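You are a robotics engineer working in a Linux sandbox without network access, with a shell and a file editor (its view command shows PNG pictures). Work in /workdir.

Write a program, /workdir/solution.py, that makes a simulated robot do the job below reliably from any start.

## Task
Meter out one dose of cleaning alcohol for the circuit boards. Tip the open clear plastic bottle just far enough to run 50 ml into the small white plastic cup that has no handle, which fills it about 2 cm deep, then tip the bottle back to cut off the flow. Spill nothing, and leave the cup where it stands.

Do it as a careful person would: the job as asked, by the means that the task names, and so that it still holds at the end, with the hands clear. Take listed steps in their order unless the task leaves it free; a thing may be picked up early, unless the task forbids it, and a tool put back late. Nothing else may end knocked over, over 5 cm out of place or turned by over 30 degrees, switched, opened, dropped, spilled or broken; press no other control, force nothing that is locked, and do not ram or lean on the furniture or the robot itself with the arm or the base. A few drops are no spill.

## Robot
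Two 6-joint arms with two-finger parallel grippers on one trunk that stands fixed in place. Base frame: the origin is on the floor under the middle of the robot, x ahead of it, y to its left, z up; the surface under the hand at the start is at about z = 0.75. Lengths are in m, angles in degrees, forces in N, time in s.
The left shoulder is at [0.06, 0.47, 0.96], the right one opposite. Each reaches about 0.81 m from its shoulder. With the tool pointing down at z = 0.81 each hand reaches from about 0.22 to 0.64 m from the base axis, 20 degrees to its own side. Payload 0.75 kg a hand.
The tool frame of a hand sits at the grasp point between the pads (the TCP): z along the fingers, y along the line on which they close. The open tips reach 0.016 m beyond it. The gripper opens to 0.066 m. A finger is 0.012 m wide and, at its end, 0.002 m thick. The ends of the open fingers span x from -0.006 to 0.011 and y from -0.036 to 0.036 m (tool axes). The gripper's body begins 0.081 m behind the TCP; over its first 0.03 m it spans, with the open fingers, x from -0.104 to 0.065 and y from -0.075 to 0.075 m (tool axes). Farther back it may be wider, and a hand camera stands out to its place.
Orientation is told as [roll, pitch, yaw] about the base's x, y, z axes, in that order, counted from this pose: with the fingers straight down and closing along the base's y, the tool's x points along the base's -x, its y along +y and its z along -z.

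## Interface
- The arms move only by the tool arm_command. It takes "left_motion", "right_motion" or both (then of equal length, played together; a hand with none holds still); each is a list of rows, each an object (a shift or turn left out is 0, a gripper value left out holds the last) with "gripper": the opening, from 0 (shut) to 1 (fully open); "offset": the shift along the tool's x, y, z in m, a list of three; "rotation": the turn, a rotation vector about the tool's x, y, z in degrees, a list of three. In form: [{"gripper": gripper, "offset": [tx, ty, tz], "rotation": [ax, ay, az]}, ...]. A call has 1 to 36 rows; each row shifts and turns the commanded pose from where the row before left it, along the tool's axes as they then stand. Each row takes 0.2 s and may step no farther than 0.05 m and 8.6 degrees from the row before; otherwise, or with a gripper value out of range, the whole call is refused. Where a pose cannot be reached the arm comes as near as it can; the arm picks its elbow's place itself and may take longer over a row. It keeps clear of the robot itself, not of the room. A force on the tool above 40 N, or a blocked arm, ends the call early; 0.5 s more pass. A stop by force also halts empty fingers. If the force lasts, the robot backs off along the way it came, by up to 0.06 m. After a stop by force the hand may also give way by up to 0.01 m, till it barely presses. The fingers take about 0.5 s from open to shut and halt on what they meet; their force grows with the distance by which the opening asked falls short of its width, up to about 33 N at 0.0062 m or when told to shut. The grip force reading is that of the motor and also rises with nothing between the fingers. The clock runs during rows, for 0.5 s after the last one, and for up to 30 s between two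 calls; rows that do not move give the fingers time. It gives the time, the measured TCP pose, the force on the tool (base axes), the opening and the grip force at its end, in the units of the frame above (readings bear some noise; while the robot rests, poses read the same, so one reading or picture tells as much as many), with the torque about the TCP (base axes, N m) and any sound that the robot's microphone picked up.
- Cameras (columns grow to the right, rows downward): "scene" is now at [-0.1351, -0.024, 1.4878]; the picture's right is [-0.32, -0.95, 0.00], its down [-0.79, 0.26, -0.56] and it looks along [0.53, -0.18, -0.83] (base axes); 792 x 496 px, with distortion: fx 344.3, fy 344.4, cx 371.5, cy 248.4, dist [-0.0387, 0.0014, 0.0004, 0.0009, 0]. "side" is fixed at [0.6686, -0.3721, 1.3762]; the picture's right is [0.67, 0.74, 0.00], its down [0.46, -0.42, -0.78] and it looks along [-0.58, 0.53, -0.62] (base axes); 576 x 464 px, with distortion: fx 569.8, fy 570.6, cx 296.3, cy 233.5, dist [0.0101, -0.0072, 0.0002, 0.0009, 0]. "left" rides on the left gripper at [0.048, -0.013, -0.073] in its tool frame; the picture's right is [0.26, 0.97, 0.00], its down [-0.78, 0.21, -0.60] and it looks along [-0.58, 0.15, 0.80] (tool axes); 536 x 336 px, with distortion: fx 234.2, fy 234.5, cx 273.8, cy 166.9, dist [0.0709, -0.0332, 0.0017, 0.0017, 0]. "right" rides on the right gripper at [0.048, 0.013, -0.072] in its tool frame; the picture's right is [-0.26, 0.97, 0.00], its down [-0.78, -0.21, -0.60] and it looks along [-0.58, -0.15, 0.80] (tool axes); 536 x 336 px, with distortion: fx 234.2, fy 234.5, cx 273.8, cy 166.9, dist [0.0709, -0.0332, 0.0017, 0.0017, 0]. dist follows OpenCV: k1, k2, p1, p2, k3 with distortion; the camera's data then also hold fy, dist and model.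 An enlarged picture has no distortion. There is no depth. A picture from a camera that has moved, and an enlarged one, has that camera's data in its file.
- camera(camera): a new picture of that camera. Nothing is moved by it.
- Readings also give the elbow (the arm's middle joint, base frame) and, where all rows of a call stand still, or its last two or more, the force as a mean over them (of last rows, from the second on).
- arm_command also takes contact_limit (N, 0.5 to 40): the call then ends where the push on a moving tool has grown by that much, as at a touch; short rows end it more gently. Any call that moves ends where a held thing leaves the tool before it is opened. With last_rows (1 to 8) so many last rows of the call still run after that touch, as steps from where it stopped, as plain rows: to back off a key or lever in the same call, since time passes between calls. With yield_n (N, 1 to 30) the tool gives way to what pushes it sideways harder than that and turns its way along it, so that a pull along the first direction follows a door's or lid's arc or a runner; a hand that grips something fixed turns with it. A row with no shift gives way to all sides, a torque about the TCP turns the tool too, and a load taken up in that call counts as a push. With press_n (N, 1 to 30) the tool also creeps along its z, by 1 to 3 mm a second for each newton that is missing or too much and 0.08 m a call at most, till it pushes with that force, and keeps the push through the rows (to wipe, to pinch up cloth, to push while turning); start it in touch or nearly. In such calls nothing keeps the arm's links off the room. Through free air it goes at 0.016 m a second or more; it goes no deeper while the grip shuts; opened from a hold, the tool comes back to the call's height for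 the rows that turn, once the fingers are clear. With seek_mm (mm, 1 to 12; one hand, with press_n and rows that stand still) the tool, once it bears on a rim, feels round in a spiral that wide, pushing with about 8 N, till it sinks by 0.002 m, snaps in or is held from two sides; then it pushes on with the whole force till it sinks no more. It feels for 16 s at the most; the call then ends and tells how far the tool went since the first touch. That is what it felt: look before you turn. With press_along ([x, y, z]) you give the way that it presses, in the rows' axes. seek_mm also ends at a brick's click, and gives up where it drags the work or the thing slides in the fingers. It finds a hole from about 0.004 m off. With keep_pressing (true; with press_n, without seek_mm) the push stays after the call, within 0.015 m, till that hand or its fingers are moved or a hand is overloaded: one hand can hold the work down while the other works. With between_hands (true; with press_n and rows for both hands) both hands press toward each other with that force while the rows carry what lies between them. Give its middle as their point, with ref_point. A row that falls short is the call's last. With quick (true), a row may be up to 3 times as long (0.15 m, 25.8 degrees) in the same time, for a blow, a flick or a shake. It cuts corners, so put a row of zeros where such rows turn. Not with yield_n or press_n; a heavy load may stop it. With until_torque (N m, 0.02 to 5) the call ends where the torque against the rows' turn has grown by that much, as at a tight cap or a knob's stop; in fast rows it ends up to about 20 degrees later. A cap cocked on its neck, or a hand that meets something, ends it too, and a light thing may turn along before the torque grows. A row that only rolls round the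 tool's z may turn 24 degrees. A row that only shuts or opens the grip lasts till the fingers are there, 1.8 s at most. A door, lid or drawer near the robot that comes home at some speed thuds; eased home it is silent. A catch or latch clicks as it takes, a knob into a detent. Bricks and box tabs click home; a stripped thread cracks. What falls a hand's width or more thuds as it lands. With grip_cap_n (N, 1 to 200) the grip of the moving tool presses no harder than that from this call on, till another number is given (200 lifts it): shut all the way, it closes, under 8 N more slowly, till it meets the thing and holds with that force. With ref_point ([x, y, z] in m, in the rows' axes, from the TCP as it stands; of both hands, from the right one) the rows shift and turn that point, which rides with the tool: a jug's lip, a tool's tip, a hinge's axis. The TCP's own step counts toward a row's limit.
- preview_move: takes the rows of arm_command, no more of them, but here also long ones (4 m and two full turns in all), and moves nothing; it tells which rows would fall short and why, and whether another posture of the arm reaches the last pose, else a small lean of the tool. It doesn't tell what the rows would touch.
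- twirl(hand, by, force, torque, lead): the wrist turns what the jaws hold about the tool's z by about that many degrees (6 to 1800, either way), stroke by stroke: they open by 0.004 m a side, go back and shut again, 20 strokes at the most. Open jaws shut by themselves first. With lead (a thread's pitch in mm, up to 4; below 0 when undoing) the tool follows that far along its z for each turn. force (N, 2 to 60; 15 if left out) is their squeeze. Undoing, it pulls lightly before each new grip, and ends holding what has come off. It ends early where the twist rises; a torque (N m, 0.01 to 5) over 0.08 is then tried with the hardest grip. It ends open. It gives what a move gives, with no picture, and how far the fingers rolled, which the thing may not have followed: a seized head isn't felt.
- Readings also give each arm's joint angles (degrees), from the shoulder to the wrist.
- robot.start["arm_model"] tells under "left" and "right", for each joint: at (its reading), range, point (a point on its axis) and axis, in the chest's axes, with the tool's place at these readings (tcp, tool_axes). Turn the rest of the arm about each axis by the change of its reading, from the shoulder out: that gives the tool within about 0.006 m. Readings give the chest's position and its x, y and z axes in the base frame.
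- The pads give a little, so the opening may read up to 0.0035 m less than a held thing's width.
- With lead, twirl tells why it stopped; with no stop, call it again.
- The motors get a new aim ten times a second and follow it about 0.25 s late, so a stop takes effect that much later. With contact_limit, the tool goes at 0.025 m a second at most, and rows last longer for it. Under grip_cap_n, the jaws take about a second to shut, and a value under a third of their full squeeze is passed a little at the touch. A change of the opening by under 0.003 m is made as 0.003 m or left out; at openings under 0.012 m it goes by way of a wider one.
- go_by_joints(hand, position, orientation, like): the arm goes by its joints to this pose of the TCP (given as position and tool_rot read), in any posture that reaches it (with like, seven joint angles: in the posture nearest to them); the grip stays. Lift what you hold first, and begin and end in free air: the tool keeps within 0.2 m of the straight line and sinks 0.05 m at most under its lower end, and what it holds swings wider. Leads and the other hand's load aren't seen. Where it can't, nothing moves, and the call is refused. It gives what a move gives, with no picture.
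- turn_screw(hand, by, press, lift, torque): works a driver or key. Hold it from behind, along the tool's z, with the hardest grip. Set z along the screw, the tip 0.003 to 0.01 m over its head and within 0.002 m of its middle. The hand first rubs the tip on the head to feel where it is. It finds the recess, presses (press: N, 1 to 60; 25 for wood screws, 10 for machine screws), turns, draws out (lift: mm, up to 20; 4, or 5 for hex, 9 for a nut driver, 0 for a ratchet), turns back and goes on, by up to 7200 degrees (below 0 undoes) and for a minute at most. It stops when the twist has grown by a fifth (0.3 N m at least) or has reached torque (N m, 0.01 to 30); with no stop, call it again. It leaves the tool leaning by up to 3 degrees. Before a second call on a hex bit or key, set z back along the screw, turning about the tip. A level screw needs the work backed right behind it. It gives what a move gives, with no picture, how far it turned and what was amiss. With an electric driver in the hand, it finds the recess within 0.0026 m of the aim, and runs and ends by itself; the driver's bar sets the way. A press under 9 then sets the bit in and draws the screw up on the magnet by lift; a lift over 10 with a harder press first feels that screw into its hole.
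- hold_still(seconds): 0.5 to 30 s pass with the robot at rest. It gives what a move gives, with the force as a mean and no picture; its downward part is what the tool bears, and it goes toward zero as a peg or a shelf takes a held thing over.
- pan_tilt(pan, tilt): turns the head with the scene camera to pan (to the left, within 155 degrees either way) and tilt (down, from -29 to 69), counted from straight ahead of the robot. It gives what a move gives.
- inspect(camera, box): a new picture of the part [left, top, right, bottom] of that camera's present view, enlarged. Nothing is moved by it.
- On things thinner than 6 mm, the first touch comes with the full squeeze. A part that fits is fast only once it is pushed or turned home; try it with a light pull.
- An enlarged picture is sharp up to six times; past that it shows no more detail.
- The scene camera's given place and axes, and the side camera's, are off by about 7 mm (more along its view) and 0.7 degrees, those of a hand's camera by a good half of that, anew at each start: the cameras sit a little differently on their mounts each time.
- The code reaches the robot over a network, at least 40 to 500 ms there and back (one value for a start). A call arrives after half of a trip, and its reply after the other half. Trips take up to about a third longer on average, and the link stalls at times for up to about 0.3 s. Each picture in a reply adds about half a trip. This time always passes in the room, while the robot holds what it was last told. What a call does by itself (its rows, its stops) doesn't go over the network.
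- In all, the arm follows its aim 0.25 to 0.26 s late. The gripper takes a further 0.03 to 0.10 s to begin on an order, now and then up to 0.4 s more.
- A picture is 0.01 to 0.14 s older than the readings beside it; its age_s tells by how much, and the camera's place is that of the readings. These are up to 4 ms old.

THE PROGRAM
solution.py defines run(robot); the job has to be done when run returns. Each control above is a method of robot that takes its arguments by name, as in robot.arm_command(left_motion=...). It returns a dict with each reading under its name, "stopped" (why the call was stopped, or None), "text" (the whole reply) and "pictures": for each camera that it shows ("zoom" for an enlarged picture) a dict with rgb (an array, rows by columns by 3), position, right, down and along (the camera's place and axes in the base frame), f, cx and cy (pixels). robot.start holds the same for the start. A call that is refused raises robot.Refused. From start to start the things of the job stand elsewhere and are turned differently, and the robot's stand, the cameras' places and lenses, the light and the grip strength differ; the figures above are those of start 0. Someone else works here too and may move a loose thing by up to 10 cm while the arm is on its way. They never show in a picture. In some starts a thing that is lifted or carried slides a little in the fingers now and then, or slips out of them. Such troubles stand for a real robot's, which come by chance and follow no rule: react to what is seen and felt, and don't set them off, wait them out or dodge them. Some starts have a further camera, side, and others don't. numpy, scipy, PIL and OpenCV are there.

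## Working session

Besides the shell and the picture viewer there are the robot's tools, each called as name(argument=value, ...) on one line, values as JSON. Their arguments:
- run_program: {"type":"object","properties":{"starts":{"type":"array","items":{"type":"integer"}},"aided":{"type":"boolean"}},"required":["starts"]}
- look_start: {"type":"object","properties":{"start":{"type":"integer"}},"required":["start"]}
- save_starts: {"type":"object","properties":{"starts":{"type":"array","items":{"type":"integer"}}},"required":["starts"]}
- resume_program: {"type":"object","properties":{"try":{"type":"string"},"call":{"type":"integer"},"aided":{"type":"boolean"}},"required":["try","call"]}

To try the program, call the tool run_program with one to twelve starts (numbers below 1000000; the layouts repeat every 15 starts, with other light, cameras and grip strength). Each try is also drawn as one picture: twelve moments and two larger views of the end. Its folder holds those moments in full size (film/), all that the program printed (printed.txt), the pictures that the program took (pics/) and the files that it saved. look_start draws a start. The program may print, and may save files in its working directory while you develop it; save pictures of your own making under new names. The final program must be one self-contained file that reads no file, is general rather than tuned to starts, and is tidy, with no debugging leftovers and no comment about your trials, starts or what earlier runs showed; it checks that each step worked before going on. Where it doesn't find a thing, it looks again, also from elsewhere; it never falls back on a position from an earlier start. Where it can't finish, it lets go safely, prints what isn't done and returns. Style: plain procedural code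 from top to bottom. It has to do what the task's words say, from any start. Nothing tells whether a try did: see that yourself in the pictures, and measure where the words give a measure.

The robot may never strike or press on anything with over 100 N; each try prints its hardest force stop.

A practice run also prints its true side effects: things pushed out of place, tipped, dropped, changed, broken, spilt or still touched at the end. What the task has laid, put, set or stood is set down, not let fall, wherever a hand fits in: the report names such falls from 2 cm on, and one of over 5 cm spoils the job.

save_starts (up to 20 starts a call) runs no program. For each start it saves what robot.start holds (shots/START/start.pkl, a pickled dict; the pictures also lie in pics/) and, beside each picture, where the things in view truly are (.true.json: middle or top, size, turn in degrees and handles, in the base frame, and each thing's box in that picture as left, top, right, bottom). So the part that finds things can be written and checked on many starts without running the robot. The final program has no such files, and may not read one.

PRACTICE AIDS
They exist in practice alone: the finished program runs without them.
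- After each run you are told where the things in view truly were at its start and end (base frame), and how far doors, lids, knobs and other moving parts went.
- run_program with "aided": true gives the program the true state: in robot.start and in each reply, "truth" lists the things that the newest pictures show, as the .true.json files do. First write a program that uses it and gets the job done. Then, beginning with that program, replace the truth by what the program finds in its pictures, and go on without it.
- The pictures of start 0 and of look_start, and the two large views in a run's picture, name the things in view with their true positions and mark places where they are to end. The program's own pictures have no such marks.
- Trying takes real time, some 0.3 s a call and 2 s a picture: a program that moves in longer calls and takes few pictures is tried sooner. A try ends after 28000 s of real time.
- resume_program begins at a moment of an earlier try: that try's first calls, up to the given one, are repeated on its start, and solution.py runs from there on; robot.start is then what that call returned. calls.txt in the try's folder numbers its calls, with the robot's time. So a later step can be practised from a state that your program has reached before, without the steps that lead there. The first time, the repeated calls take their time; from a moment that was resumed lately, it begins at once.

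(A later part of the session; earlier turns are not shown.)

run_program(starts=[30,32,33,34,36,38,39,41], aided=true)

```text
start 30: the program ran to its end; ended at 175 s after 163 calls; force stops 0; side effects: none; picture: runs/017_start30/film.png
truly, at the start (base frame, m): alcohol bottle middle [0.4, -0.102, 0.819], turned 129.0 degrees; weighing cup middle [0.35, 0.078, 0.778], turned 63.0 degrees; lid middle [0.4, -0.3, 0.758], turned -90.0 degrees; tester bay spring contact middle [0.542, -0.006, 0.772], slid to -0.0 (shut 0.0, open 0.002); rechargeable cell middle [0.567, 0.073, 0.761], turned -106.0 degrees; rechargeable cell middle [0.574, 0.097, 0.761], turned -100.0 degrees; rechargeable cell middle [0.575, 0.127, 0.761], turned -104.0 degrees; cell tray middle [0.576, 0.112, 0.755], turned -101.0 degrees; test button middle [0.577, -0.039, 0.769], slid to -0.0 (shut 0.0, open 0.003); cell charger middle [0.575, -0.135, 0.764], turned -95.0 degrees; rechargeable cell middle [0.587, 0.15, 0.761], turned -97.0 degrees; cell tester middle [0.582, -0.018, 0.764], turned -81.0 degrees
truly, at the end (base frame, m): alcohol bottle middle [0.399, -0.105, 0.819], turned 129.0 degrees; weighing cup middle [0.35, 0.078, 0.778], turned 63.0 degrees; wide clear box lid middle [0.375, 0.631, 0.928], turned -89.0 degrees; lid middle [0.4, -0.3, 0.758], turned -90.0 degrees; wide clear box middle [0.374, 0.631, 0.85], turned -89.0 degrees; keypad double zero key middle [0.544, 0.402, 0.77], slid to -0.0 (shut 0.0, open 0.003); keypad dot key middle [0.544, 0.421, 0.77], slid to -0.0 (shut 0.0, open 0.003); keypad zero key middle [0.543, 0.45, 0.77], slid to -0.0 (shut 0.0, open 0.003); circuit board middle [0.555, -0.395, 0.762], turned -86.0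 degrees; pliers middle [0.55, 0.275, 0.758], turned -76.0 degrees; keypad ok key middle [0.563, 0.403, 0.77], slid to -0.0 (shut 0.0, open 0.003); keypad three key middle [0.563, 0.422, 0.77], slid to -0.0 (shut 0.0, open 0.003); forward arrow key middle [0.543, 0.483, 0.77], slid to -0.0 (shut 0.0, open 0.003); keypad two key middle [0.563, 0.441, 0.77], slid to -0.0 (shut 0.0, open 0.003); keypad one key middle [0.562, 0.46, 0.77], slid to -0.0 (shut 0.0, open 0.003); down arrow key middle [0.543, 0.502, 0.77], slid to -0.0 (shut 0.0, open 0.003)
truly, parts that move: tester bay spring contact slides from 0 (shut) to 2 (open) mm: -0 at the start, -0 to -0 on the way, -0 at the end; test button slides from 0 (shut) to 3 (open) mm: -0 at the start, -0 to -0 on the way, -0 at the end; keypad double zero key slides from 0 (shut) to 3 (open) mm: -0 at the start, -0 to -0 on the way, -0 at the end; keypad dot key slides from 0 (shut) to 3 (open) mm: -0 at the start, -0 to -0 on the way, -0 at the end; keypad zero key slides from 0 (shut) to 3 (open) mm: -0 at the start, -0 to -0 on the way, -0 at the end; keypad ok key slides from 0 (shut) to 3 (open) mm: -0 at the start, -0 to -0 on the way, -0 at the end; keypad three key slides from 0 (shut) to 3 (open) mm: -0 at the start, -0 to -0 on the way, -0 at the end; forward arrow key slides from 0 (shut) to 3 (open) mm: -0 at the start, -0 to -0 on the way, -0 at the end
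Done: the cup holds about 54 ml, and the bottle stands in its place.

start 32: the program ran to its end; ended at 211 s after 179 calls; force stops 0; side effects: none; picture: runs/017_start32/film.png
truly, at the start (base frame, m): alcohol bottle middle [0.447, -0.116, 0.819], turned 52.0 degrees; weighing cup middle [0.285, 0.119, 0.778], turned 157.0 degrees; lid middle [0.4, -0.2, 0.758], turned -90.0 degrees; rechargeable cell middle [0.567, 0.173, 0.761], turned -106.0 degrees; steel dish middle [0.582, -0.17, 0.766], turned -90.0 degrees; rechargeable cell middle [0.574, 0.197, 0.761], turned -100.0 degrees; test button middle [0.577, 0.061, 0.769], slid to -0.0 (shut 0.0, open 0.003); rechargeable cell middle [0.575, 0.226, 0.761], turned -104.0 degrees; cell charger middle [0.575, -0.035, 0.764], turned -95.0 degrees; cell tester middle [0.582, 0.082, 0.764], turned -81.0 degrees; cell tray middle [0.576, 0.211, 0.755], turned -101.0 degrees; circuit board middle [0.555, -0.295, 0.762], turned -86.0 degrees; charger switch middle [0.61, -0.072, 0.774], turned to -0.0 degrees (shut 0.0, open 40.0); rechargeable cell middle [0.587, 0.249, 0.761], turned -97.0 degrees; pliers middle [0.55, 0.375, 0.758], turned -76.0 degrees; circuit board middle [0.665, -0.275, 0.762], turned -103.0 degrees
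truly, at the end (base frame, m): alcohol bottle middle [0.449, -0.125, 0.819], turned 56.0 degrees; weighing cup middle [0.285, 0.119, 0.778], turned 157.0 degrees; lid middle [0.4, -0.2, 0.758], turned -90.0 degrees; pliers middle [0.55, 0.375, 0.758], turned -76.0 degrees; wide clear box lid middle [0.375, 0.731, 0.928], turned -89.0 degrees; circuit board middle [0.555, -0.295, 0.762], turned -86.0 degrees; keypad double zero key middle [0.544, 0.502, 0.77], slid to -0.0 (shut 0.0, open 0.003); keypad dot key middle [0.544, 0.521, 0.77], slid to -0.0 (shut 0.0, open 0.003); keypad ok key middle [0.563, 0.503, 0.77], slid to -0.0 (shut 0.0, open 0.003); keypad three key middle [0.563, 0.522, 0.77], slid to -0.0 (shut 0.0, open 0.003); rechargeable cell middle [0.575, 0.226, 0.761], turned -104.0 degrees; rechargeable cell middle [0.587, 0.249, 0.761], turned -97.0 degrees; keypad equals key middle [0.582, 0.503, 0.77], slid to -0.0 (shut 0.0, open 0.003); brass wool pot middle [0.545, -0.56, 0.768], turned -90.0 degrees; keypad six key middle [0.582, 0.522, 0.77], slid to -0.0 (shut 0.0, open 0.003); rechargeable cell middle [0.574, 0.197, 0.761], turned -100.0 degrees
truly, parts that move: test button slides from 0 (shut) to 3 (open) mm: -0 at the start, -0 to -0 on the way, -0 at the end; charger switch turns from 0 (shut) to 40 (open) degrees: -0 at the start, -0 to -0 on the way, -0 at the end; keypad double zero key slides from 0 (shut) to 3 (open) mm: -0 at the start, -0 to -0 on the way, -0 at the end; keypad dot key slides from 0 (shut) to 3 (open) mm: -0 at the start, -0 to -0 on the way, -0 at the end; keypad ok key slides from 0 (shut) to 3 (open) mm: -0 at the start, -0 to -0 on the way, -0 at the end; keypad three key slides from 0 (shut) to 3 (open) mm: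 -0 at the start, -0 to -0 on the way, -0 at the end; keypad zero key slides from 0 (shut) to 3 (open) mm: -0 at the start, -0 to -0 on the way, -0 at the end; keypad equals key slides from 0 (shut) to 3 (open) mm: -0 at the start, -0 to -0 on the way, -0 at the end
Starting over: the left arm was stopped (stopped in row 10 (left hand): the held thing left the tool; the commanded pose is now the measured one).
Done: the cup holds about 50 ml, and the bottle stands in its place.

start 33: the program ran to its end; ended at 363 s after 222 calls; force stops 1, the hardest at 40 N; side effects: none; picture: runs/017_start33/film.png
truly, at the start (base frame, m): alcohol bottle middle [0.361, -0.04, 0.819], turned -159.0 degrees; weighing cup middle [0.449, 0.135, 0.778], turned 59.0 degrees; lid middle [0.4, -0.25, 0.758], turned -90.0 degrees; second charger bay spring contact middle [0.535, -0.108, 0.772], slid to -0.0 (shut 0.0, open 0.002); first charger bay spring contact middle [0.54, -0.056, 0.772], slid to -0.0 (shut 0.0, open 0.002); cell charger middle [0.575, -0.085, 0.764], turned -95.0 degrees; tester bay spring contact middle [0.542, 0.044, 0.772], slid to -0.0 (shut 0.0, open 0.002); charger switch middle [0.61, -0.122, 0.774], turned to -0.0 degrees (shut 0.0, open 40.0); steel dish middle [0.582, -0.22, 0.766], turned -90.0 degrees; test button middle [0.577, 0.011, 0.769], slid to -0.0 (shut 0.0, open 0.003); cell tester middle [0.582, 0.032, 0.764], turned -81.0 degrees; circuit board middle [0.555, -0.345, 0.762], turned -86.0 degrees; rechargeable cell middle [0.567, 0.123, 0.761], turned -106.0 degrees; rechargeable cell middle [0.575, 0.177, 0.761], turned -104.0 degrees; rechargeable cell middle [0.574, 0.147, 0.761], turned -100.0 degrees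; cell tray middle [0.576, 0.162, 0.755], turned -101.0 degrees
truly, at the end (base frame, m): alcohol bottle middle [0.359, 0.015, 0.821], turned -152.0 degrees; weighing cup middle [0.449, 0.135, 0.778], turned 59.0 degrees; lid middle [0.4, -0.25, 0.758], turned -90.0 degrees; wide clear box lid middle [0.375, 0.681, 0.928], turned -89.0 degrees; pliers middle [0.55, 0.325, 0.758], turned -76.0 degrees; circuit board middle [0.555, -0.345, 0.762], turned -86.0 degrees; keypad double zero key middle [0.544, 0.452, 0.77], slid to -0.0 (shut 0.0, open 0.003); keypad dot key middle [0.544, 0.471, 0.77], slid to -0.0 (shut 0.0, open 0.003); keypad ok key middle [0.563, 0.453, 0.77], slid to -0.0 (shut 0.0, open 0.003); keypad zero key middle [0.543, 0.5, 0.77], slid to -0.0 (shut 0.0, open 0.003); keypad three key middle [0.563, 0.472, 0.77], slid to -0.0 (shut 0.0, open 0.003); wide clear box middle [0.374, 0.681, 0.85], turned -89.0 degrees; keypad two key middle [0.563, 0.491, 0.77], slid to -0.0 (shut 0.0, open 0.003); keypad equals key middle [0.582, 0.453, 0.77], slid to -0.0 (shut 0.0, open 0.003); forward arrow key middle [0.543, 0.533, 0.77], slid to -0.0 (shut 0.0, open 0.003); keypad one key middle [0.562, 0.51, 0.77], slid to -0.0 (shut 0.0, open 0.003)
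truly, parts that move: second charger bay spring contact slides from 0 (shut) to 2 (open) mm: -0 at the start, -0 to -0 on the way, -0 at the end; first charger bay spring contact slides from 0 (shut) to 2 (open) mm: -0 at the start, -0 to -0 on the way, -0 at the end; tester bay spring contact slides from 0 (shut) to 2 (open) mm: -0 at the start, -0 to -0 on the way, -0 at the end; charger switch turns from 0 (shut) to 40 (open) degrees: -0 at the start, -0 to -0 on the way, -0 at the end; test button slides from 0 (shut) to 3 (open) mm: -0 at the start, -0 to -0 on the way, -0 at the end; keypad double zero key slides from 0 (shut) to 3 (open) mm: -0 at the start, -0 to -0 on the way, -0 at the end; keypad dot key slides from 0 (shut) to 3 (open) mm: -0 at the start, -0 to -0 on the way, -0 at the end; keypad ok key slides from 0 (shut) to 3 (open) mm: -0 at the start, -0 to -0 on the way, -0 at the end
Starting over: the lip could not be lined up over the cup.
Starting over: the left arm was stopped (stopped in row 10 (left hand): the held thing left the tool; the commanded pose is now the measured one).
Starting over: the bottle can't be made out in the hand.
Setting the bottle down as it was last seen in the hand: the bottle is not in the hand.
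While tidying up: the left arm was stopped (stopped in row 10 (left hand): the force on the tool passed its limit at 40 N (the readings are from after the stop); the commanded pose is now the measured one).
Starting over: the bottle did not come up with the hand.
Starting over: the left arm was stopped (stopped in row 7 (left hand): the held thing left the tool; the commanded pose is now the measured one).
Not finished: no standing bottle can be seen. The cup holds about 0 of 50 ml.

start 34: the program ran to its end; ended at 162 s after 162 calls; force stops 0; side effects: none; picture: runs/017_start34/film.png
truly, at the start (base frame, m): alcohol bottle middle [0.365, 0.036, 0.819], turned -110.0 degrees; weighing cup middle [0.437, 0.157, 0.778], turned 42.0 degrees; lid middle [0.4, -0.2, 0.758], turned -90.0 degrees; pliers middle [0.55, 0.375, 0.758], turned -76.0 degrees; rechargeable cell middle [0.575, 0.226, 0.761], turned -104.0 degrees; rechargeable cell middle [0.587, 0.249, 0.761], turned -97.0 degrees; rechargeable cell middle [0.574, 0.197, 0.761], turned -100.0 degrees; tester bay spring contact middle [0.542, 0.094, 0.772], slid to -0.0 (shut 0.0, open 0.002); keypad double zero key middle [0.544, 0.502, 0.77], slid to -0.0 (shut 0.0, open 0.003); cell tray middle [0.576, 0.211, 0.755], turned -101.0 degrees; rechargeable cell middle [0.567, 0.173, 0.761], turned -106.0 degrees; cell charger middle [0.575, -0.035, 0.764], turned -95.0 degrees; keypad dot key middle [0.544, 0.521, 0.77], slid to -0.0 (shut 0.0, open 0.003); keypad ok key middle [0.563, 0.503, 0.77], slid to -0.0 (shut 0.0, open 0.003); mug middle [0.66, 0.35, 0.797], turned -50.0 degrees; test button middle [0.577, 0.061, 0.769], slid to -0.0 (shut 0.0, open 0.003)
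truly, at the end (base frame, m): alcohol bottle middle [0.363, 0.031, 0.819], turned -111.0 degrees; weighing cup middle [0.437, 0.157, 0.778], turned 42.0 degrees; lid middle [0.4, -0.2, 0.758], turned -90.0 degrees; pliers middle [0.55, 0.375, 0.758], turned -76.0 degrees; circuit board middle [0.555, -0.295, 0.762], turned -86.0 degrees; wide clear box lid middle [0.375, 0.731, 0.928], turned -89.0 degrees; keypad double zero key middle [0.544, 0.502, 0.77], slid to -0.0 (shut 0.0, open 0.003); keypad ok key middle [0.563, 0.503, 0.77], slid to -0.0 (shut 0.0, open 0.003); keypad three key middle [0.563, 0.522, 0.77], slid to -0.0 (shut 0.0, open 0.003); keypad zero key middle [0.544, 0.55, 0.77], slid to -0.0 (shut 0.0, open 0.003); rechargeable cell middle [0.575, 0.226, 0.761], turned -104.0 degrees; rechargeable cell middle [0.587, 0.249, 0.761], turned -97.0 degrees; brass wool pot middle [0.545, -0.56, 0.768], turned -90.0 degrees; keypad equals key middle [0.582, 0.503, 0.77], slid to -0.0 (shut 0.0, open 0.003); rechargeable cell middle [0.574, 0.197, 0.761], turned -100.0 degrees; keypad six key middle [0.582, 0.522, 0.77], slid to -0.0 (shut 0.0, open 0.003)
truly, parts that move: tester bay spring contact slides from 0 (shut) to 2 (open) mm: -0 at the start, -0 to -0 on the way, -0 at the end; keypad double zero key slides from 0 (shut) to 3 (open) mm: -0 at the start, -0 to -0 on the way, -0 at the end; keypad dot key slides from 0 (shut) to 3 (open) mm: -0 at the start, -0 to -0 on the way, -0 at the end; keypad ok key slides from 0 (shut) to 3 (open) mm: -0 at the start, -0 to -0 on the way, -0 at the end; test button slides from 0 (shut) to 3 (open) mm: -0 at the start, -0 to -0 on the way, -0 at the end; keypad three key slides from 0 (shut) to 3 (open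) mm: -0 at the start, -0 to -0 on the way, -0 at the end; keypad zero key slides from 0 (shut) to 3 (open) mm: -0 at the start, -0 to -0 on the way, -0 at the end; charger switch turns from 0 (shut) to 40 (open) degrees: -0 at the start, -0 to -0 on the way, -0 at the end
Done: the cup holds about 48 ml, and the bottle stands in its place.

start 36: the program ran to its end; ended at 129 s after 153 calls; force stops 0; side effects: none; picture: runs/017_start36/film.png
truly, at the start (base frame, m): alcohol bottle middle [0.241, -0.202, 0.819], turned 147.0 degrees; weighing cup middle [0.283, 0.118, 0.778], turned -143.0 degrees; lid middle [0.35, -0.3, 0.758], turned -90.0 degrees; steel dish middle [0.532, -0.27, 0.766], turned -90.0 degrees; circuit board middle [0.505, -0.395, 0.762], turned -86.0 degrees; charger switch middle [0.56, -0.172, 0.774], turned to -0.0 degrees (shut 0.0, open 40.0); cell charger middle [0.525, -0.135, 0.764], turned -95.0 degrees; rechargeable cell middle [0.517, 0.073, 0.761], turned -106.0 degrees; rechargeable cell middle [0.524, 0.097, 0.761], turned -100.0 degrees; test button middle [0.527, -0.039, 0.769], slid to -0.0 (shut 0.0, open 0.003); rechargeable cell middle [0.525, 0.126, 0.761], turned -104.0 degrees; cell tray middle [0.526, 0.111, 0.755], turned -101.0 degrees; cell tester middle [0.532, -0.018, 0.764], turned -81.0 degrees; rechargeable cell middle [0.537, 0.149, 0.761], turned -97.0 degrees; circuit board middle [0.615, -0.375, 0.762], turned -103.0 degrees; flux brush middle [0.655, -0.298, 0.756], turned -162.0 degrees
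truly, at the end (base frame, m): alcohol bottle middle [0.242, -0.204, 0.819], turned 148.0 degrees; weighing cup middle [0.283, 0.118, 0.778], turned -143.0 degrees; wide clear box lid middle [0.325, 0.631, 0.928], turned -89.0 degrees; lid middle [0.35, -0.3, 0.758], turned -90.0 degrees; keypad double zero key middle [0.494, 0.402, 0.77], slid to -0.0 (shut 0.0, open 0.003); keypad dot key middle [0.494, 0.421, 0.77], slid to -0.0 (shut 0.0, open 0.003); keypad zero key middle [0.494, 0.45, 0.77], slid to -0.0 (shut 0.0, open 0.003); keypad ok key middle [0.513, 0.403, 0.77], slid to -0.0 (shut 0.0, open 0.003); circuit board middle [0.505, -0.395, 0.762], turned -86.0 degrees; pliers middle [0.5, 0.275, 0.758], turned -76.0 degrees; keypad three key middle [0.513, 0.422, 0.77], slid to -0.0 (shut 0.0, open 0.003); keypad two key middle [0.513, 0.441, 0.77], slid to -0.0 (shut 0.0, open 0.003); forward arrow key middle [0.493, 0.483, 0.77], slid to -0.0 (shut 0.0, open 0.003); wide clear box middle [0.325, 0.631, 0.85], turned -89.0 degrees; keypad one key middle [0.512, 0.46, 0.77], slid to -0.0 (shut 0.0, open 0.003); keypad equals key middle [0.532, 0.403, 0.77], slid to -0.0 (shut 0.0, open 0.003)
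truly, parts that move: charger switch turns from 0 (shut) to 40 (open) degrees: -0 at the start, -0 to -0 on the way, -0 at the end; test button slides from 0 (shut) to 3 (open) mm: -0 at the start, -0 to -0 on the way, -0 at the end; keypad double zero key slides from 0 (shut) to 3 (open) mm: -0 at the start, -0 to -0 on the way, -0 at the end; keypad dot key slides from 0 (shut) to 3 (open) mm: -0 at the start, -0 to -0 on the way, -0 at the end; keypad zero key slides from 0 (shut) to 3 (open) mm: -0 at the start, -0 to -0 on the way, -0 at the end; keypad ok key slides from 0 (shut) to 3 (open) mm: -0 at the start, -0 to -0 on the way, -0 at the end; keypad three key slides from 0 (shut) to 3 (open) mm: -0 at the start, -0 to -0 on the way, -0 at the end; keypad two key slides from 0 (shut) to 3 (open) mm: -0 at the start, -0 to -0 on the way, -0 at the end
Done: the cup holds about 48 ml, and the bottle stands in its place.

start 38: the program ran to its end; ended at 120 s after 150 calls; force stops 0; side effects: none; picture: runs/017_start38/film.png
truly, at the start (base frame, m): alcohol bottle middle [0.312, -0.113, 0.819], turned 94.0 degrees; weighing cup middle [0.299, 0.157, 0.778], turned -153.0 degrees; rechargeable cell middle [0.517, 0.123, 0.761], turned -106.0 degrees; rechargeable cell middle [0.524, 0.147, 0.761], turned -100.0 degrees; rechargeable cell middle [0.525, 0.176, 0.761], turned -104.0 degrees; cell tray middle [0.526, 0.161, 0.755], turned -101.0 degrees; rechargeable cell middle [0.537, 0.199, 0.761], turned -97.0 degrees; test button middle [0.527, 0.011, 0.769], slid to -0.0 (shut 0.0, open 0.003); cell tester middle [0.532, 0.032, 0.764], turned -81.0 degrees; lid middle [0.35, -0.25, 0.758], turned -90.0 degrees; pliers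 middle [0.5, 0.325, 0.758], turned -76.0 degrees; cell charger middle [0.525, -0.085, 0.764], turned -95.0 degrees; mug middle [0.61, 0.3, 0.797], turned -50.0 degrees; charger switch middle [0.56, -0.122, 0.774], turned to -0.0 degrees (shut 0.0, open 40.0); steel dish middle [0.532, -0.22, 0.766], turned -90.0 degrees; keypad double zero key middle [0.494, 0.452, 0.77], slid to -0.0 (shut 0.0, open 0.003)
truly, at the end (base frame, m): alcohol bottle middle [0.314, -0.115, 0.819], turned 95.0 degrees; weighing cup middle [0.299, 0.157, 0.778], turned -153.0 degrees; lid middle [0.35, -0.25, 0.758], turned -90.0 degrees; wide clear box lid middle [0.325, 0.681, 0.928], turned -89.0 degrees; pliers middle [0.5, 0.325, 0.758], turned -76.0 degrees; circuit board middle [0.505, -0.345, 0.762], turned -86.0 degrees; keypad double zero key middle [0.494, 0.452, 0.77], slid to -0.0 (shut 0.0, open 0.003); keypad dot key middle [0.494, 0.471, 0.77], slid to -0.0 (shut 0.0, open 0.003); keypad ok key middle [0.513, 0.453, 0.77], slid to -0.0 (shut 0.0, open 0.003); keypad zero key middle [0.494, 0.5, 0.77], slid to -0.0 (shut 0.0, open 0.003); keypad three key middle [0.513, 0.472, 0.77], slid to -0.0 (shut 0.0, open 0.003); keypad two key middle [0.513, 0.491, 0.77], slid to -0.0 (shut 0.0, open 0.003); keypad equals key middle [0.532, 0.453, 0.77], slid to -0.0 (shut 0.0, open 0.003); keypad six key middle [0.532, 0.472, 0.77], slid to -0.0 (shut 0.0, open 0.003); forward arrow key middle [0.493, 0.533, 0.77], slid to -0.0 (shut 0.0, open 0.003); keypad one key middle [0.512, 0.51, 0.77], slid to -0.0 (shut 0.0, open 0.003)
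truly, parts that move: test button slides from 0 (shut) to 3 (open) mm: -0 at the start, -0 to -0 on the way, -0 at the end; charger switch turns from 0 (shut) to 40 (open) degrees: -0 at the start, -0 to -0 on the way, -0 at the end; keypad double zero key slides from 0 (shut) to 3 (open) mm: -0 at the start, -0 to -0 on the way, -0 at the end; keypad dot key slides from 0 (shut) to 3 (open) mm: -0 at the start, -0 to -0 on the way, -0 at the end; keypad ok key slides from 0 (shut) to 3 (open) mm: -0 at the start, -0 to -0 on the way, -0 at the end; keypad zero key slides from 0 (shut) to 3 (open) mm: -0 at the start, -0 to -0 on the way, -0 at the end; keypad three key slides from 0 (shut) to 3 (open) mm: -0 at the start, -0 to -0 on the way, -0 at the end; keypad two key slides from 0 (shut) to 3 (open) mm: -0 at the start, -0 to -0 on the way, -0 at the end
Done: the cup holds about 50 ml, and the bottle stands in its place.

start 39: the program ran to its end; ended at 202 s after 220 calls; force stops 0; side effects: none; picture: runs/017_start39/film.png
truly, at the start (base frame, m): alcohol bottle middle [0.391, -0.042, 0.819], turned 171.0 degrees; weighing cup middle [0.278, 0.11, 0.778], turned -57.0 degrees; rechargeable cell middle [0.567, 0.173, 0.761], turned -106.0 degrees; rechargeable cell middle [0.574, 0.197, 0.761], turned -100.0 degrees; rechargeable cell middle [0.575, 0.226, 0.761], turned -104.0 degrees; cell tray middle [0.576, 0.211, 0.755], turned -101.0 degrees; lid middle [0.4, -0.2, 0.758], turned -90.0 degrees; rechargeable cell middle [0.587, 0.249, 0.761], turned -97.0 degrees; pliers middle [0.55, 0.375, 0.758], turned -76.0 degrees; test button middle [0.577, 0.061, 0.769], slid to -0.0 (shut 0.0, open 0.003); cell tester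 middle [0.582, 0.082, 0.764], turned -81.0 degrees; mug middle [0.66, 0.35, 0.797], turned -50.0 degrees; cell charger middle [0.575, -0.035, 0.764], turned -95.0 degrees; keypad double zero key middle [0.544, 0.502, 0.77], slid to -0.0 (shut 0.0, open 0.003); keypad ok key middle [0.563, 0.503, 0.77], slid to -0.0 (shut 0.0, open 0.003); keypad dot key middle [0.544, 0.521, 0.77], slid to -0.0 (shut 0.0, open 0.003)
truly, at the end (base frame, m): alcohol bottle middle [0.392, -0.042, 0.819], turned 171.0 degrees; weighing cup middle [0.278, 0.11, 0.778], turned -57.0 degrees; lid middle [0.4, -0.2, 0.758], turned -90.0 degrees; pliers middle [0.55, 0.375, 0.758], turned -76.0 degrees; circuit board middle [0.555, -0.295, 0.762], turned -86.0 degrees; wide clear box lid middle [0.375, 0.731, 0.928], turned -89.0 degrees; keypad double zero key middle [0.544, 0.502, 0.77], slid to -0.0 (shut 0.0, open 0.003); keypad dot key middle [0.544, 0.521, 0.77], slid to -0.0 (shut 0.0, open 0.003); keypad ok key middle [0.563, 0.503, 0.77], slid to -0.0 (shut 0.0, open 0.003); keypad three key middle [0.563, 0.522, 0.77], slid to -0.0 (shut 0.0, open 0.003); keypad zero key middle [0.544, 0.55, 0.77], slid to -0.0 (shut 0.0, open 0.003); rechargeable cell middle [0.575, 0.226, 0.761], turned -104.0 degrees; rechargeable cell middle [0.587, 0.249, 0.761], turned -97.0 degrees; brass wool pot middle [0.545, -0.56, 0.768], turned -90.0 degrees; keypad equals key middle [0.582, 0.503, 0.77], slid to -0.0 (shut 0.0, open 0.003); rechargeable cell middle [0.574, 0.197, 0.761], turned -100.0 degrees
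truly, parts that move: test button slides from 0 (shut) to 3 (open) mm: -0 at the start, -0 to -0 on the way, -0 at the end; keypad double zero key slides from 0 (shut) to 3 (open) mm: -0 at the start, -0 to -0 on the way, -0 at the end; keypad ok key slides from 0 (shut) to 3 (open) mm: -0 at the start, -0 to -0 on the way, -0 at the end; keypad dot key slides from 0 (shut) to 3 (open) mm: -0 at the start, -0 to -0 on the way, -0 at the end; keypad three key slides from 0 (shut) to 3 (open) mm: -0 at the start, -0 to -0 on the way, -0 at the end; keypad zero key slides from 0 (shut) to 3 (open) mm: -0 at the start, -0 to -0 on the way, -0 at the end; keypad equals key slides from 0 (shut) to 3 (open) mm: -0 at the start, -0 to -0 on the way, -0 at the end; keypad two key slides from 0 (shut) to 3 (open) mm: -0 at the start, -0 to -0 on the way, -0 at the end
Done: the cup holds about 50 ml, and the bottle stands in its place.

start 41: the program ran to its end; ended at 183 s after 153 calls; force stops 0; side effects: none; picture: runs/017_start41/film.png
truly, at the start (base frame, m): alcohol bottle middle [0.451, -0.111, 0.819], turned -171.0 degrees; weighing cup middle [0.408, 0.027, 0.778], turned 112.0 degrees; lid middle [0.4, -0.25, 0.758], turned -90.0 degrees; steel dish middle [0.582, -0.22, 0.766], turned -90.0 degrees; circuit board middle [0.555, -0.345, 0.762], turned -86.0 degrees; charger switch middle [0.61, -0.122, 0.774], turned to -0.0 degrees (shut 0.0, open 40.0); cell charger middle [0.575, -0.085, 0.764], turned -95.0 degrees; circuit board middle [0.665, -0.325, 0.762], turned -103.0 degrees; test button middle [0.577, 0.011, 0.769], slid to -0.0 (shut 0.0, open 0.003); flux brush middle [0.705, -0.248, 0.756], turned -162.0 degrees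; cell tester middle [0.582, 0.032, 0.764], turned -81.0 degrees; solder reel middle [0.635, -0.425, 0.773], turned -90.0 degrees; solder reel stand middle [0.66, -0.425, 0.775], turned -83.0 degrees; kitchen scale tare button middle [0.7, -0.029, 0.769], slid to -0.0 (shut 0.0, open 0.002); iron rest middle [0.609, -0.52, 0.778], turned -90.0 degrees; rechargeable cell middle [0.567, 0.123, 0.761], turned -106.0 degrees
truly, at the end (base frame, m): alcohol bottle middle [0.449, -0.11, 0.819], turned -170.0 degrees; weighing cup middle [0.408, 0.027, 0.778], turned 112.0 degrees; lid middle [0.4, -0.25, 0.758], turned -90.0 degrees; wide clear box lid middle [0.375, 0.681, 0.928], turned -89.0 degrees; pliers middle [0.55, 0.325, 0.758], turned -76.0 degrees; circuit board middle [0.555, -0.345, 0.762], turned -86.0 degrees; keypad double zero key middle [0.544, 0.452, 0.77], slid to -0.0 (shut 0.0, open 0.003); keypad dot key middle [0.544, 0.471, 0.77], slid to -0.0 (shut 0.0, open 0.003); keypad ok key middle [0.563, 0.453, 0.77], slid to -0.0 (shut 0.0, open 0.003); keypad zero key middle [0.543, 0.5, 0.77], slid to -0.0 (shut 0.0, open 0.003); keypad three key middle [0.563, 0.472, 0.77], slid to -0.0 (shut 0.0, open 0.003); keypad two key middle [0.563, 0.491, 0.77], slid to -0.0 (shut 0.0, open 0.003); wide clear box middle [0.374, 0.681, 0.85], turned -89.0 degrees; keypad equals key middle [0.582, 0.453, 0.77], slid to -0.0 (shut 0.0, open 0.003); forward arrow key middle [0.543, 0.533, 0.77], slid to -0.0 (shut 0.0, open 0.003); keypad one key middle [0.562, 0.51, 0.77], slid to -0.0 (shut 0.0, open 0.003)
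truly, parts that move: charger switch turns from 0 (shut) to 40 (open) degrees: -0 at the start, -0 to -0 on the way, -0 at the end; test button slides from 0 (shut) to 3 (open) mm: -0 at the start, -0 to -0 on the way, -0 at the end; kitchen scale tare button slides from 0 (shut) to 2 (open) mm: -0 at the start, -0 to -0 on the way, -0 at the end; keypad double zero key slides from 0 (shut) to 3 (open) mm: -0 at the start, -0 to -0 on the way, -0 at the end; keypad dot key slides from 0 (shut) to 3 (open) mm: -0 at the start, -0 to -0 on the way, -0 at the end; keypad ok key slides from 0 (shut) to 3 (open) mm: -0 at the start, -0 to -0 on the way, -0 at the end; keypad zero key slides from 0 (shut) to 3 (open) mm: -0 at the start, -0 to -0 on the way, -0 at the end; keypad three key slides from 0 (shut) to 3 (open) mm: -0 at the start, -0 to -0 on the way, -0 at the end
Done: the cup holds about 51 ml, and the bottle stands in its place.
```

```bash
cd /workdir; grep -v "LEVEL\|bottle tool\|cup_edges" runs/017_start33/log.txt | sed 's/array//g; s/"left joints allow[^"]*",//' | cut -c1-175
```

```text
  3.4 lens left [-0.4  4.  -4.2]
  8.2 lens right [ 0.  -1.   4.4]
 10.8 on_table scene bottle_edges [375.8 -30.6 750. ] 0.77
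 10.8 found [375.8 -30.6 750. ] [463.7 145.7 750. ]
 10.8 plan {'hand': 'left', 'azimuth': -80, 'toward': -30, 'twist': 30, 'spare': 0.032}
 19.2 on_table scene bottle_edges [375.8 -30.6 750. ] 0.80
 39.9 grip z 58.7 [-1.   0.9  2.2] [-0.2 -0.   0.3] 0.74 gap 0.0541 25.8 ([0.361, -0.041, 0.819], 0)
 43.6 grip z 58.7 [-1.   0.9  2.2] [-0.2 -0.2  0.4] 0.72 gap 0.0541 25.9 ([0.355, -0.039, 0.906], 2)
 55.0 watch turn [-0.3 -1.4  0. ] off [-19.2 -16.2   4. ] 0.97
 55.0 grip z 59.0 [-0.5  0.8  1. ] [-0.  -0.1  0.1] 0.69 gap 0.0534 25.0 ([0.393, 0.199, 0.923], 5)
 61.1 lip 0 tilt 40.0 (([-12.1, -29.2,  -6.4]), ([ 3.1, -0.7, -2.6])) 0.68 fix [0. 0. 0.] [0. 0. 0.] 41 ('ERR', ([ 0.8,  2.9, -1.2]), '40.9')
 64.3 lip 1 tilt 40.0 (([-5.9, -6.4,  0.9]), ([ 2. , -0.6, -1.7])) 0.70 fix [-20.  -15.4  -5.1] [ 1.9 -1.7 -2.1] 41 ('ERR', ([ 0.6,  1.8, -0.6]), '40.7')
 66.7 grip z 59.6 [-0.2  0.7  0.4] [-0.1 -3.9  0.3] 0.50 gap 0.0534 25.0 ([0.368, 0.18, 0.871], 38)
 70.0 lip 2 tilt 58.0 None 0.32 fix [-26.7 -17.4  -4.4] [ 3.  -3.  -3.5] 50 None
 70.0 lip 3 tilt 58.0 None 0.34 fix [-26.7 -17.4  -4.4] [ 3.  -3.  -3.5] 50 None
 70.0 lip 4 tilt 58.0 None 0.33 fix [-26.7 -17.4  -4.4] [ 3.  -3.  -3.5] 50 None
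 70.0 lip 5 tilt 58.0 None 0.30 fix [-26.7 -17.4  -4.4] [ 3.  -3.  -3.5] 50 None
 70.0 lip 6 tilt 58.0 None 0.30 fix [-26.7 -17.4  -4.4] [ 3.  -3.  -3.5] 50 None
 70.0 lip 7 tilt 58.0 None 0.30 fix [-26.7 -17.4  -4.4] [ 3.  -3.  -3.5] 50 None
 89.1 grip z 61.9 [-0.9  0.8  1.3] [ -0.1 -10.3   0.3] 0.25 gap 0.0534 24.3 ([0.356, -0.036, 0.915], 10)
 99.3 put [ 1.6 -2.  -5.9] [ 3.1 -1.2  4.9]
108.2 on_table scene bottle_edges [372.2 -35.8 750. ] 0.80
108.2 found [372.2 -35.8 750. ] [463.7 145.7 750. ]
108.2 plan {'hand': 'left', 'azimuth': -80, 'toward': -15, 'twist': 45, 'spare': 0.042}
116.5 on_table scene bottle_edges [372.2 -35.8 750. ] 0.78
137.6 grip z 56.6 [-1.1  0.7  2.5] [-0.  -0.1  0.1] 0.75 gap 0.0534 26.1 ([0.358, -0.046, 0.819], 0)
141.9 TEXT [ 'stopped in row 10 (left hand): the held thing left the tool; the commanded pose is now the measured one']
145.1 put [-1.4  1.2 86.8] [0.1 0.  0.1]
154.0 on_table scene bottle_edges [369.6 -41.8 750. ] 0.77
154.0 found [369.6 -41.8 750. ] [463.7 145.7 750. ]
154.0 plan {'hand': 'left', 'azimuth': -80, 'toward': -15, 'twist': 45, 'spare': 0.042}
162.2 on_table scene bottle_edges [369.5 -41.8 750. ] 0.79
187.0 grip z 57.9 [-0.3  0.6  0.7] [-0.  -0.2  0. ] 0.72 gap 0.0534 25.7 ([0.355, -0.051, 0.819], 0)
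200.4 TEXT [ 'stops so far: 1, the hardest at 40 N', 'stopped in row 10 (left hand): the force on the tool passed its limit at 40 N (the readings are from after the stop); the
203.2 put [  7.8 -17.5  75.2] [-0.3  0.2 -0.2]
212.5 on_table scene bottle_edges [378.5 -60.9 750. ] 0.73
212.5 found [378.5 -60.9 750. ] [463.7 145.7 750. ]
212.5 plan {'hand': 'left', 'azimuth': -80, 'toward': -15, 'twist': 45, 'spare': 0.042}
221.1 on_table scene bottle_edges [378.5 -60.9 750. ] 0.75
242.6 grip z 58.4 [-0.9  0.9  2. ] [-0.  -0.2  0.1] 0.76 gap 0.0544 26.4 ([0.363, -0.071, 0.819], 0)
246.3 grip z 89.8 [-1.   0.9  2.1] [-0.3 -1.   0.8] 0.31 gap 0.0537 26.0 ([0.356, -0.07, 0.872], 1)
250.1 grip z 89.9 [-1.1  1.   2.2] [-0.3 -1.   0.7] 0.76 gap 0.0537 25.6 ([0.35, -0.067, 0.894], 3)
259.4 put [-0.9 -0.3 -3.7] [0.8 0.8 7.1]
268.7 on_table scene bottle_edges [372.9 -64.4 750. ] 0.77
268.7 found [372.9 -64.4 750. ] [463.7 145.7 750. ]
268.7 plan {'hand': 'left', 'azimuth': -80, 'toward': -15, 'twist': 45, 'spare': 0.042}
278.1 on_table scene bottle_edges [373.1 -64.3 750. ] 0.78
299.4 grip z 57.5 [-0.6  1.   1.3] [-0.2 -0.3  0.4] 0.76 gap 0.0534 25.7 ([0.359, -0.074, 0.819], 0)
303.1 grip z 57.5 [-0.6  0.9  1.3] [-0.1 -0.3  0.3] 0.72 gap 0.0534 25.7 ([0.351, -0.071, 0.902], 3)
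306.7 TEXT [ 'stops so far: 1, the hardest at 40 N', 'stopped in row 7 (left hand): the held thing left the tool; the commanded pose is now the measured one']
309.7 put [ 11.1 114.1  97.2] [0.2 0.  0. ]
317.6 on_table scene bottle_edges None 0.19
317.6 on_table scene bottle_edges None 0.21
317.6 on_table scene bottle_edges None 0.17
317.6 on_table scene bottle_edges None 0.37
325.8 on_table scene bottle_edges None 0.17
325.8 on_table scene bottle_edges None 0.19
325.8 on_table scene bottle_edges None 0.13
325.8 on_table scene bottle_edges None 0.21
334.7 on_table right bottle_edges None 0.24
334.7 on_table right bottle_edges None 0.23
334.7 on_table right bottle_edges None 0.31
334.7 on_table right bottle_edges None 0.23
347.4 on_table left bottle_edges None 0.26
347.4 on_table left bottle_edges None 0.24
347.4 on_table left bottle_edges None 0.21
347.4 on_table left bottle_edges None 0.39
358.0 on_table scene bottle_edges None 0.16
358.0 on_table scene bottle_edges None 0.16
358.0 on_table scene bottle_edges None 0.28
358.0 on_table scene bottle_edges None 0.15
```

View /workdir/runs/017_start33/film.png

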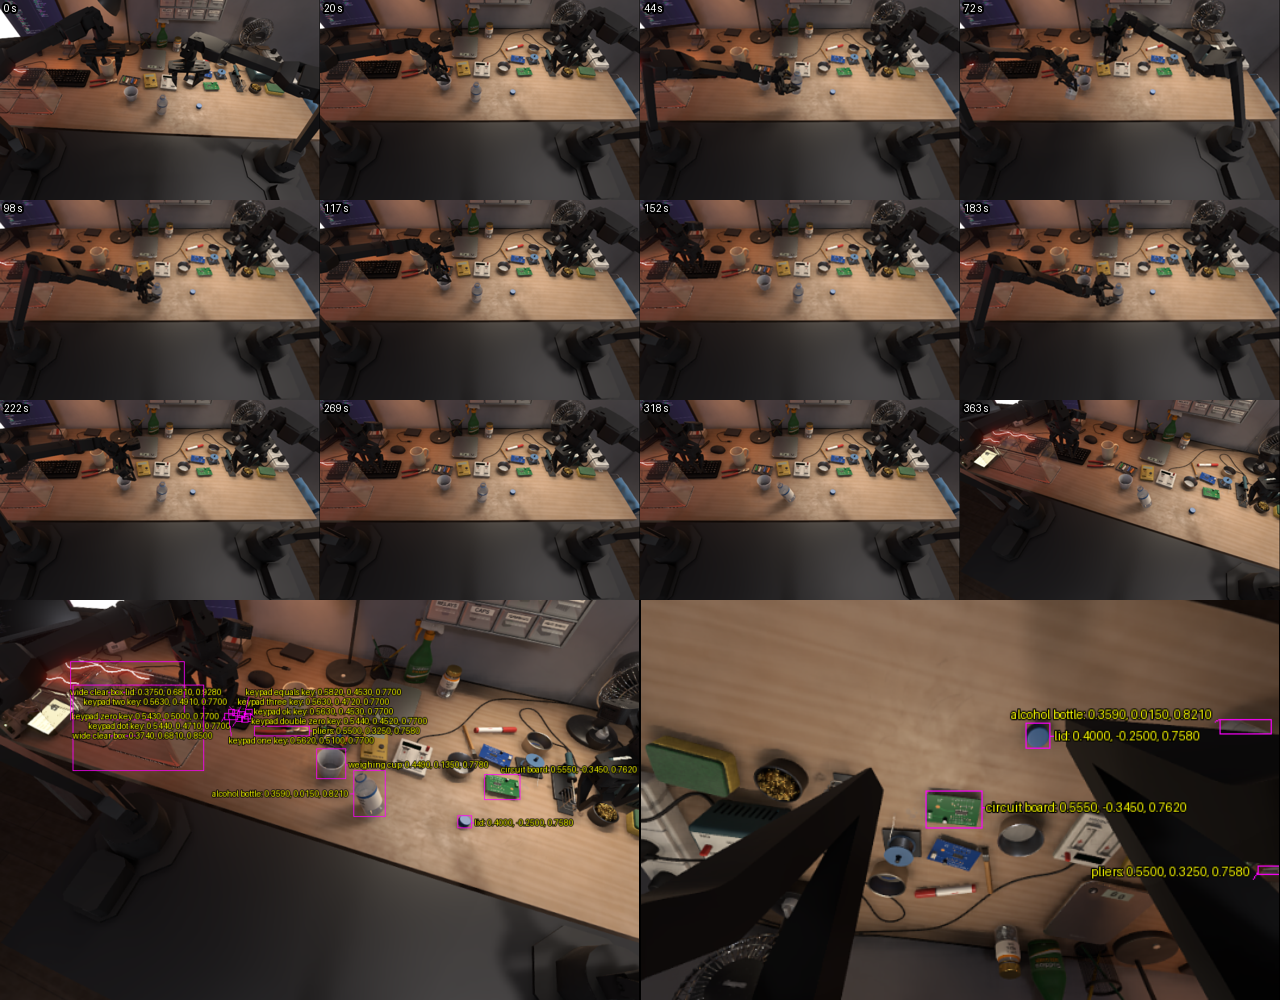

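```bash
cd /workdir; for r in runs/01[5-7]*; do echo -n "$r: "; grep "grip z" $r/log.txt | awk '{for(i=1;i<=NF;i++) if($i=="gap") printf "%s/%s ", $4,$(i+2)}' | cut -c1-150; echo; done; awk '$0 ~ /(18[6-9]|19[0-9]|20[0-4]|30[3-9]|31[0-8])\.[0-9]+ ?s?/' runs/017_start33/calls.txt | cut -c1-130 | head -40; ls runs/017_start33/pics | grep png | wc -l
```

```text
runs/015_start1: 58.2/27.8 58.2/27.3 58.2/28.3 58.3/28.0 58.3/28.1 59.9/25.9 

runs/015_start10: 58.4/28.7 58.4/29.1 58.4/29.3 58.1/29.2 58.1/28.8 58.1/29.0 58.1/29.1 58.2/29.2 58.1/28.6 57.8/28.5 57.8/29.0 57.8/29.2 

runs/015_start13: 58.8/19.8 58.8/19.7 58.7/20.4 58.8/20.4 58.8/19.5 58.8/19.8 58.8/20.1 58.8/20.3 59.0/19.9 59.1/19.8 59.0/19.9 59.0/20.1 59.1/19.9 59.1/19.8 58.9/20.0 

runs/015_start2: 59.9/20.0 59.9/20.0 60.3/18.4 60.2/18.7 60.3/18.6 60.6/19.8 

runs/015_start5: 58.1/31.2 88.5/31.3 88.4/30.7 57.1/31.3 57.1/30.7 57.0/30.9 57.1/31.1 57.1/31.2 61.7/29.8 58.7/31.0 81.8/31.1 81.7/31.2 81.9/27.5 57.5/30.9 57.4/31.2 

runs/015_start7: 56.3/32.8 56.4/32.8 56.4/33.4 56.4/32.5 56.4/32.9 56.5/32.4 

runs/016_start0: 58.1/32.3 58.2/33.4 59.2/33.4 59.3/33.2 59.2/33.1 59.4/33.1 59.5/33.0 59.3/32.3 58.8/33.1 58.5/32.9 60.0/32.8 60.0/33.1 

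runs/016_start13: 59.4/20.1 59.5/20.1 59.5/20.1 59.5/20.9 59.5/19.5 59.5/19.8 

runs/016_start5: 59.2/31.1 99.9/30.6 99.8/31.3 58.1/31.2 97.6/31.1 97.7/30.9 59.5/30.8 59.5/30.4 59.4/30.6 59.6/30.9 59.6/31.3 59.6/30.6 59.6/30.5 59.6/30.9 59.5/30.1 

runs/017_start30: 57.3/28.1 57.4/28.2 57.3/28.2 57.3/28.3 57.4/28.0 57.2/27.9 

runs/017_start32: 59.1/33.0 58.8/33.1 62.1/32.9 62.2/32.9 62.2/33.0 62.2/33.0 62.3/32.3 

runs/017_start33: 58.7/25.8 58.7/25.9 59.0/25.0 59.6/25.0 61.9/24.3 56.6/26.1 57.9/25.7 58.4/26.4 89.8/26.0 89.9/25.6 57.5/25.7 57.5/25.7 

runs/017_start34: 58.1/28.7 58.2/29.5 58.1/28.8 58.2/28.9 58.2/29.1 58.1/28.4 

runs/017_start36: 57.4/32.5 57.5/33.0 57.6/32.0 57.6/33.5 57.7/32.9 57.6/32.4 

runs/017_start38: 58.2/30.5 58.2/30.2 58.3/30.1 58.3/29.9 58.4/29.8 58.4/29.6 

runs/017_start39: 57.1/25.6 57.1/25.6 57.1/25.5 57.1/26.2 57.1/25.7 57.1/25.3 

runs/017_start41: 56.5/33.0 56.5/33.3 56.4/33.4 56.5/32.8 56.5/32.5 56.5/32.3 

113 187.0 s arm_command
114 187.4 s camera
115 190.7 s arm_command
116 191.1 s camera
117 192.3 s camera
118 194.2 s arm_command
119 195.4 s arm_command
120 197.6 s arm_command
121 200.4 s arm_command
122 201.6 s arm_command
123 203.2 s arm_command
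183 303.1 s arm_command
184 303.6 s camera
185 306.7 s arm_command
186 307.9 s arm_command
187 309.7 s arm_command
188 312.3 s arm_command
189 316.1 s arm_command
190 317.6 s pan_tilt
191 318.1 s camera
123
```

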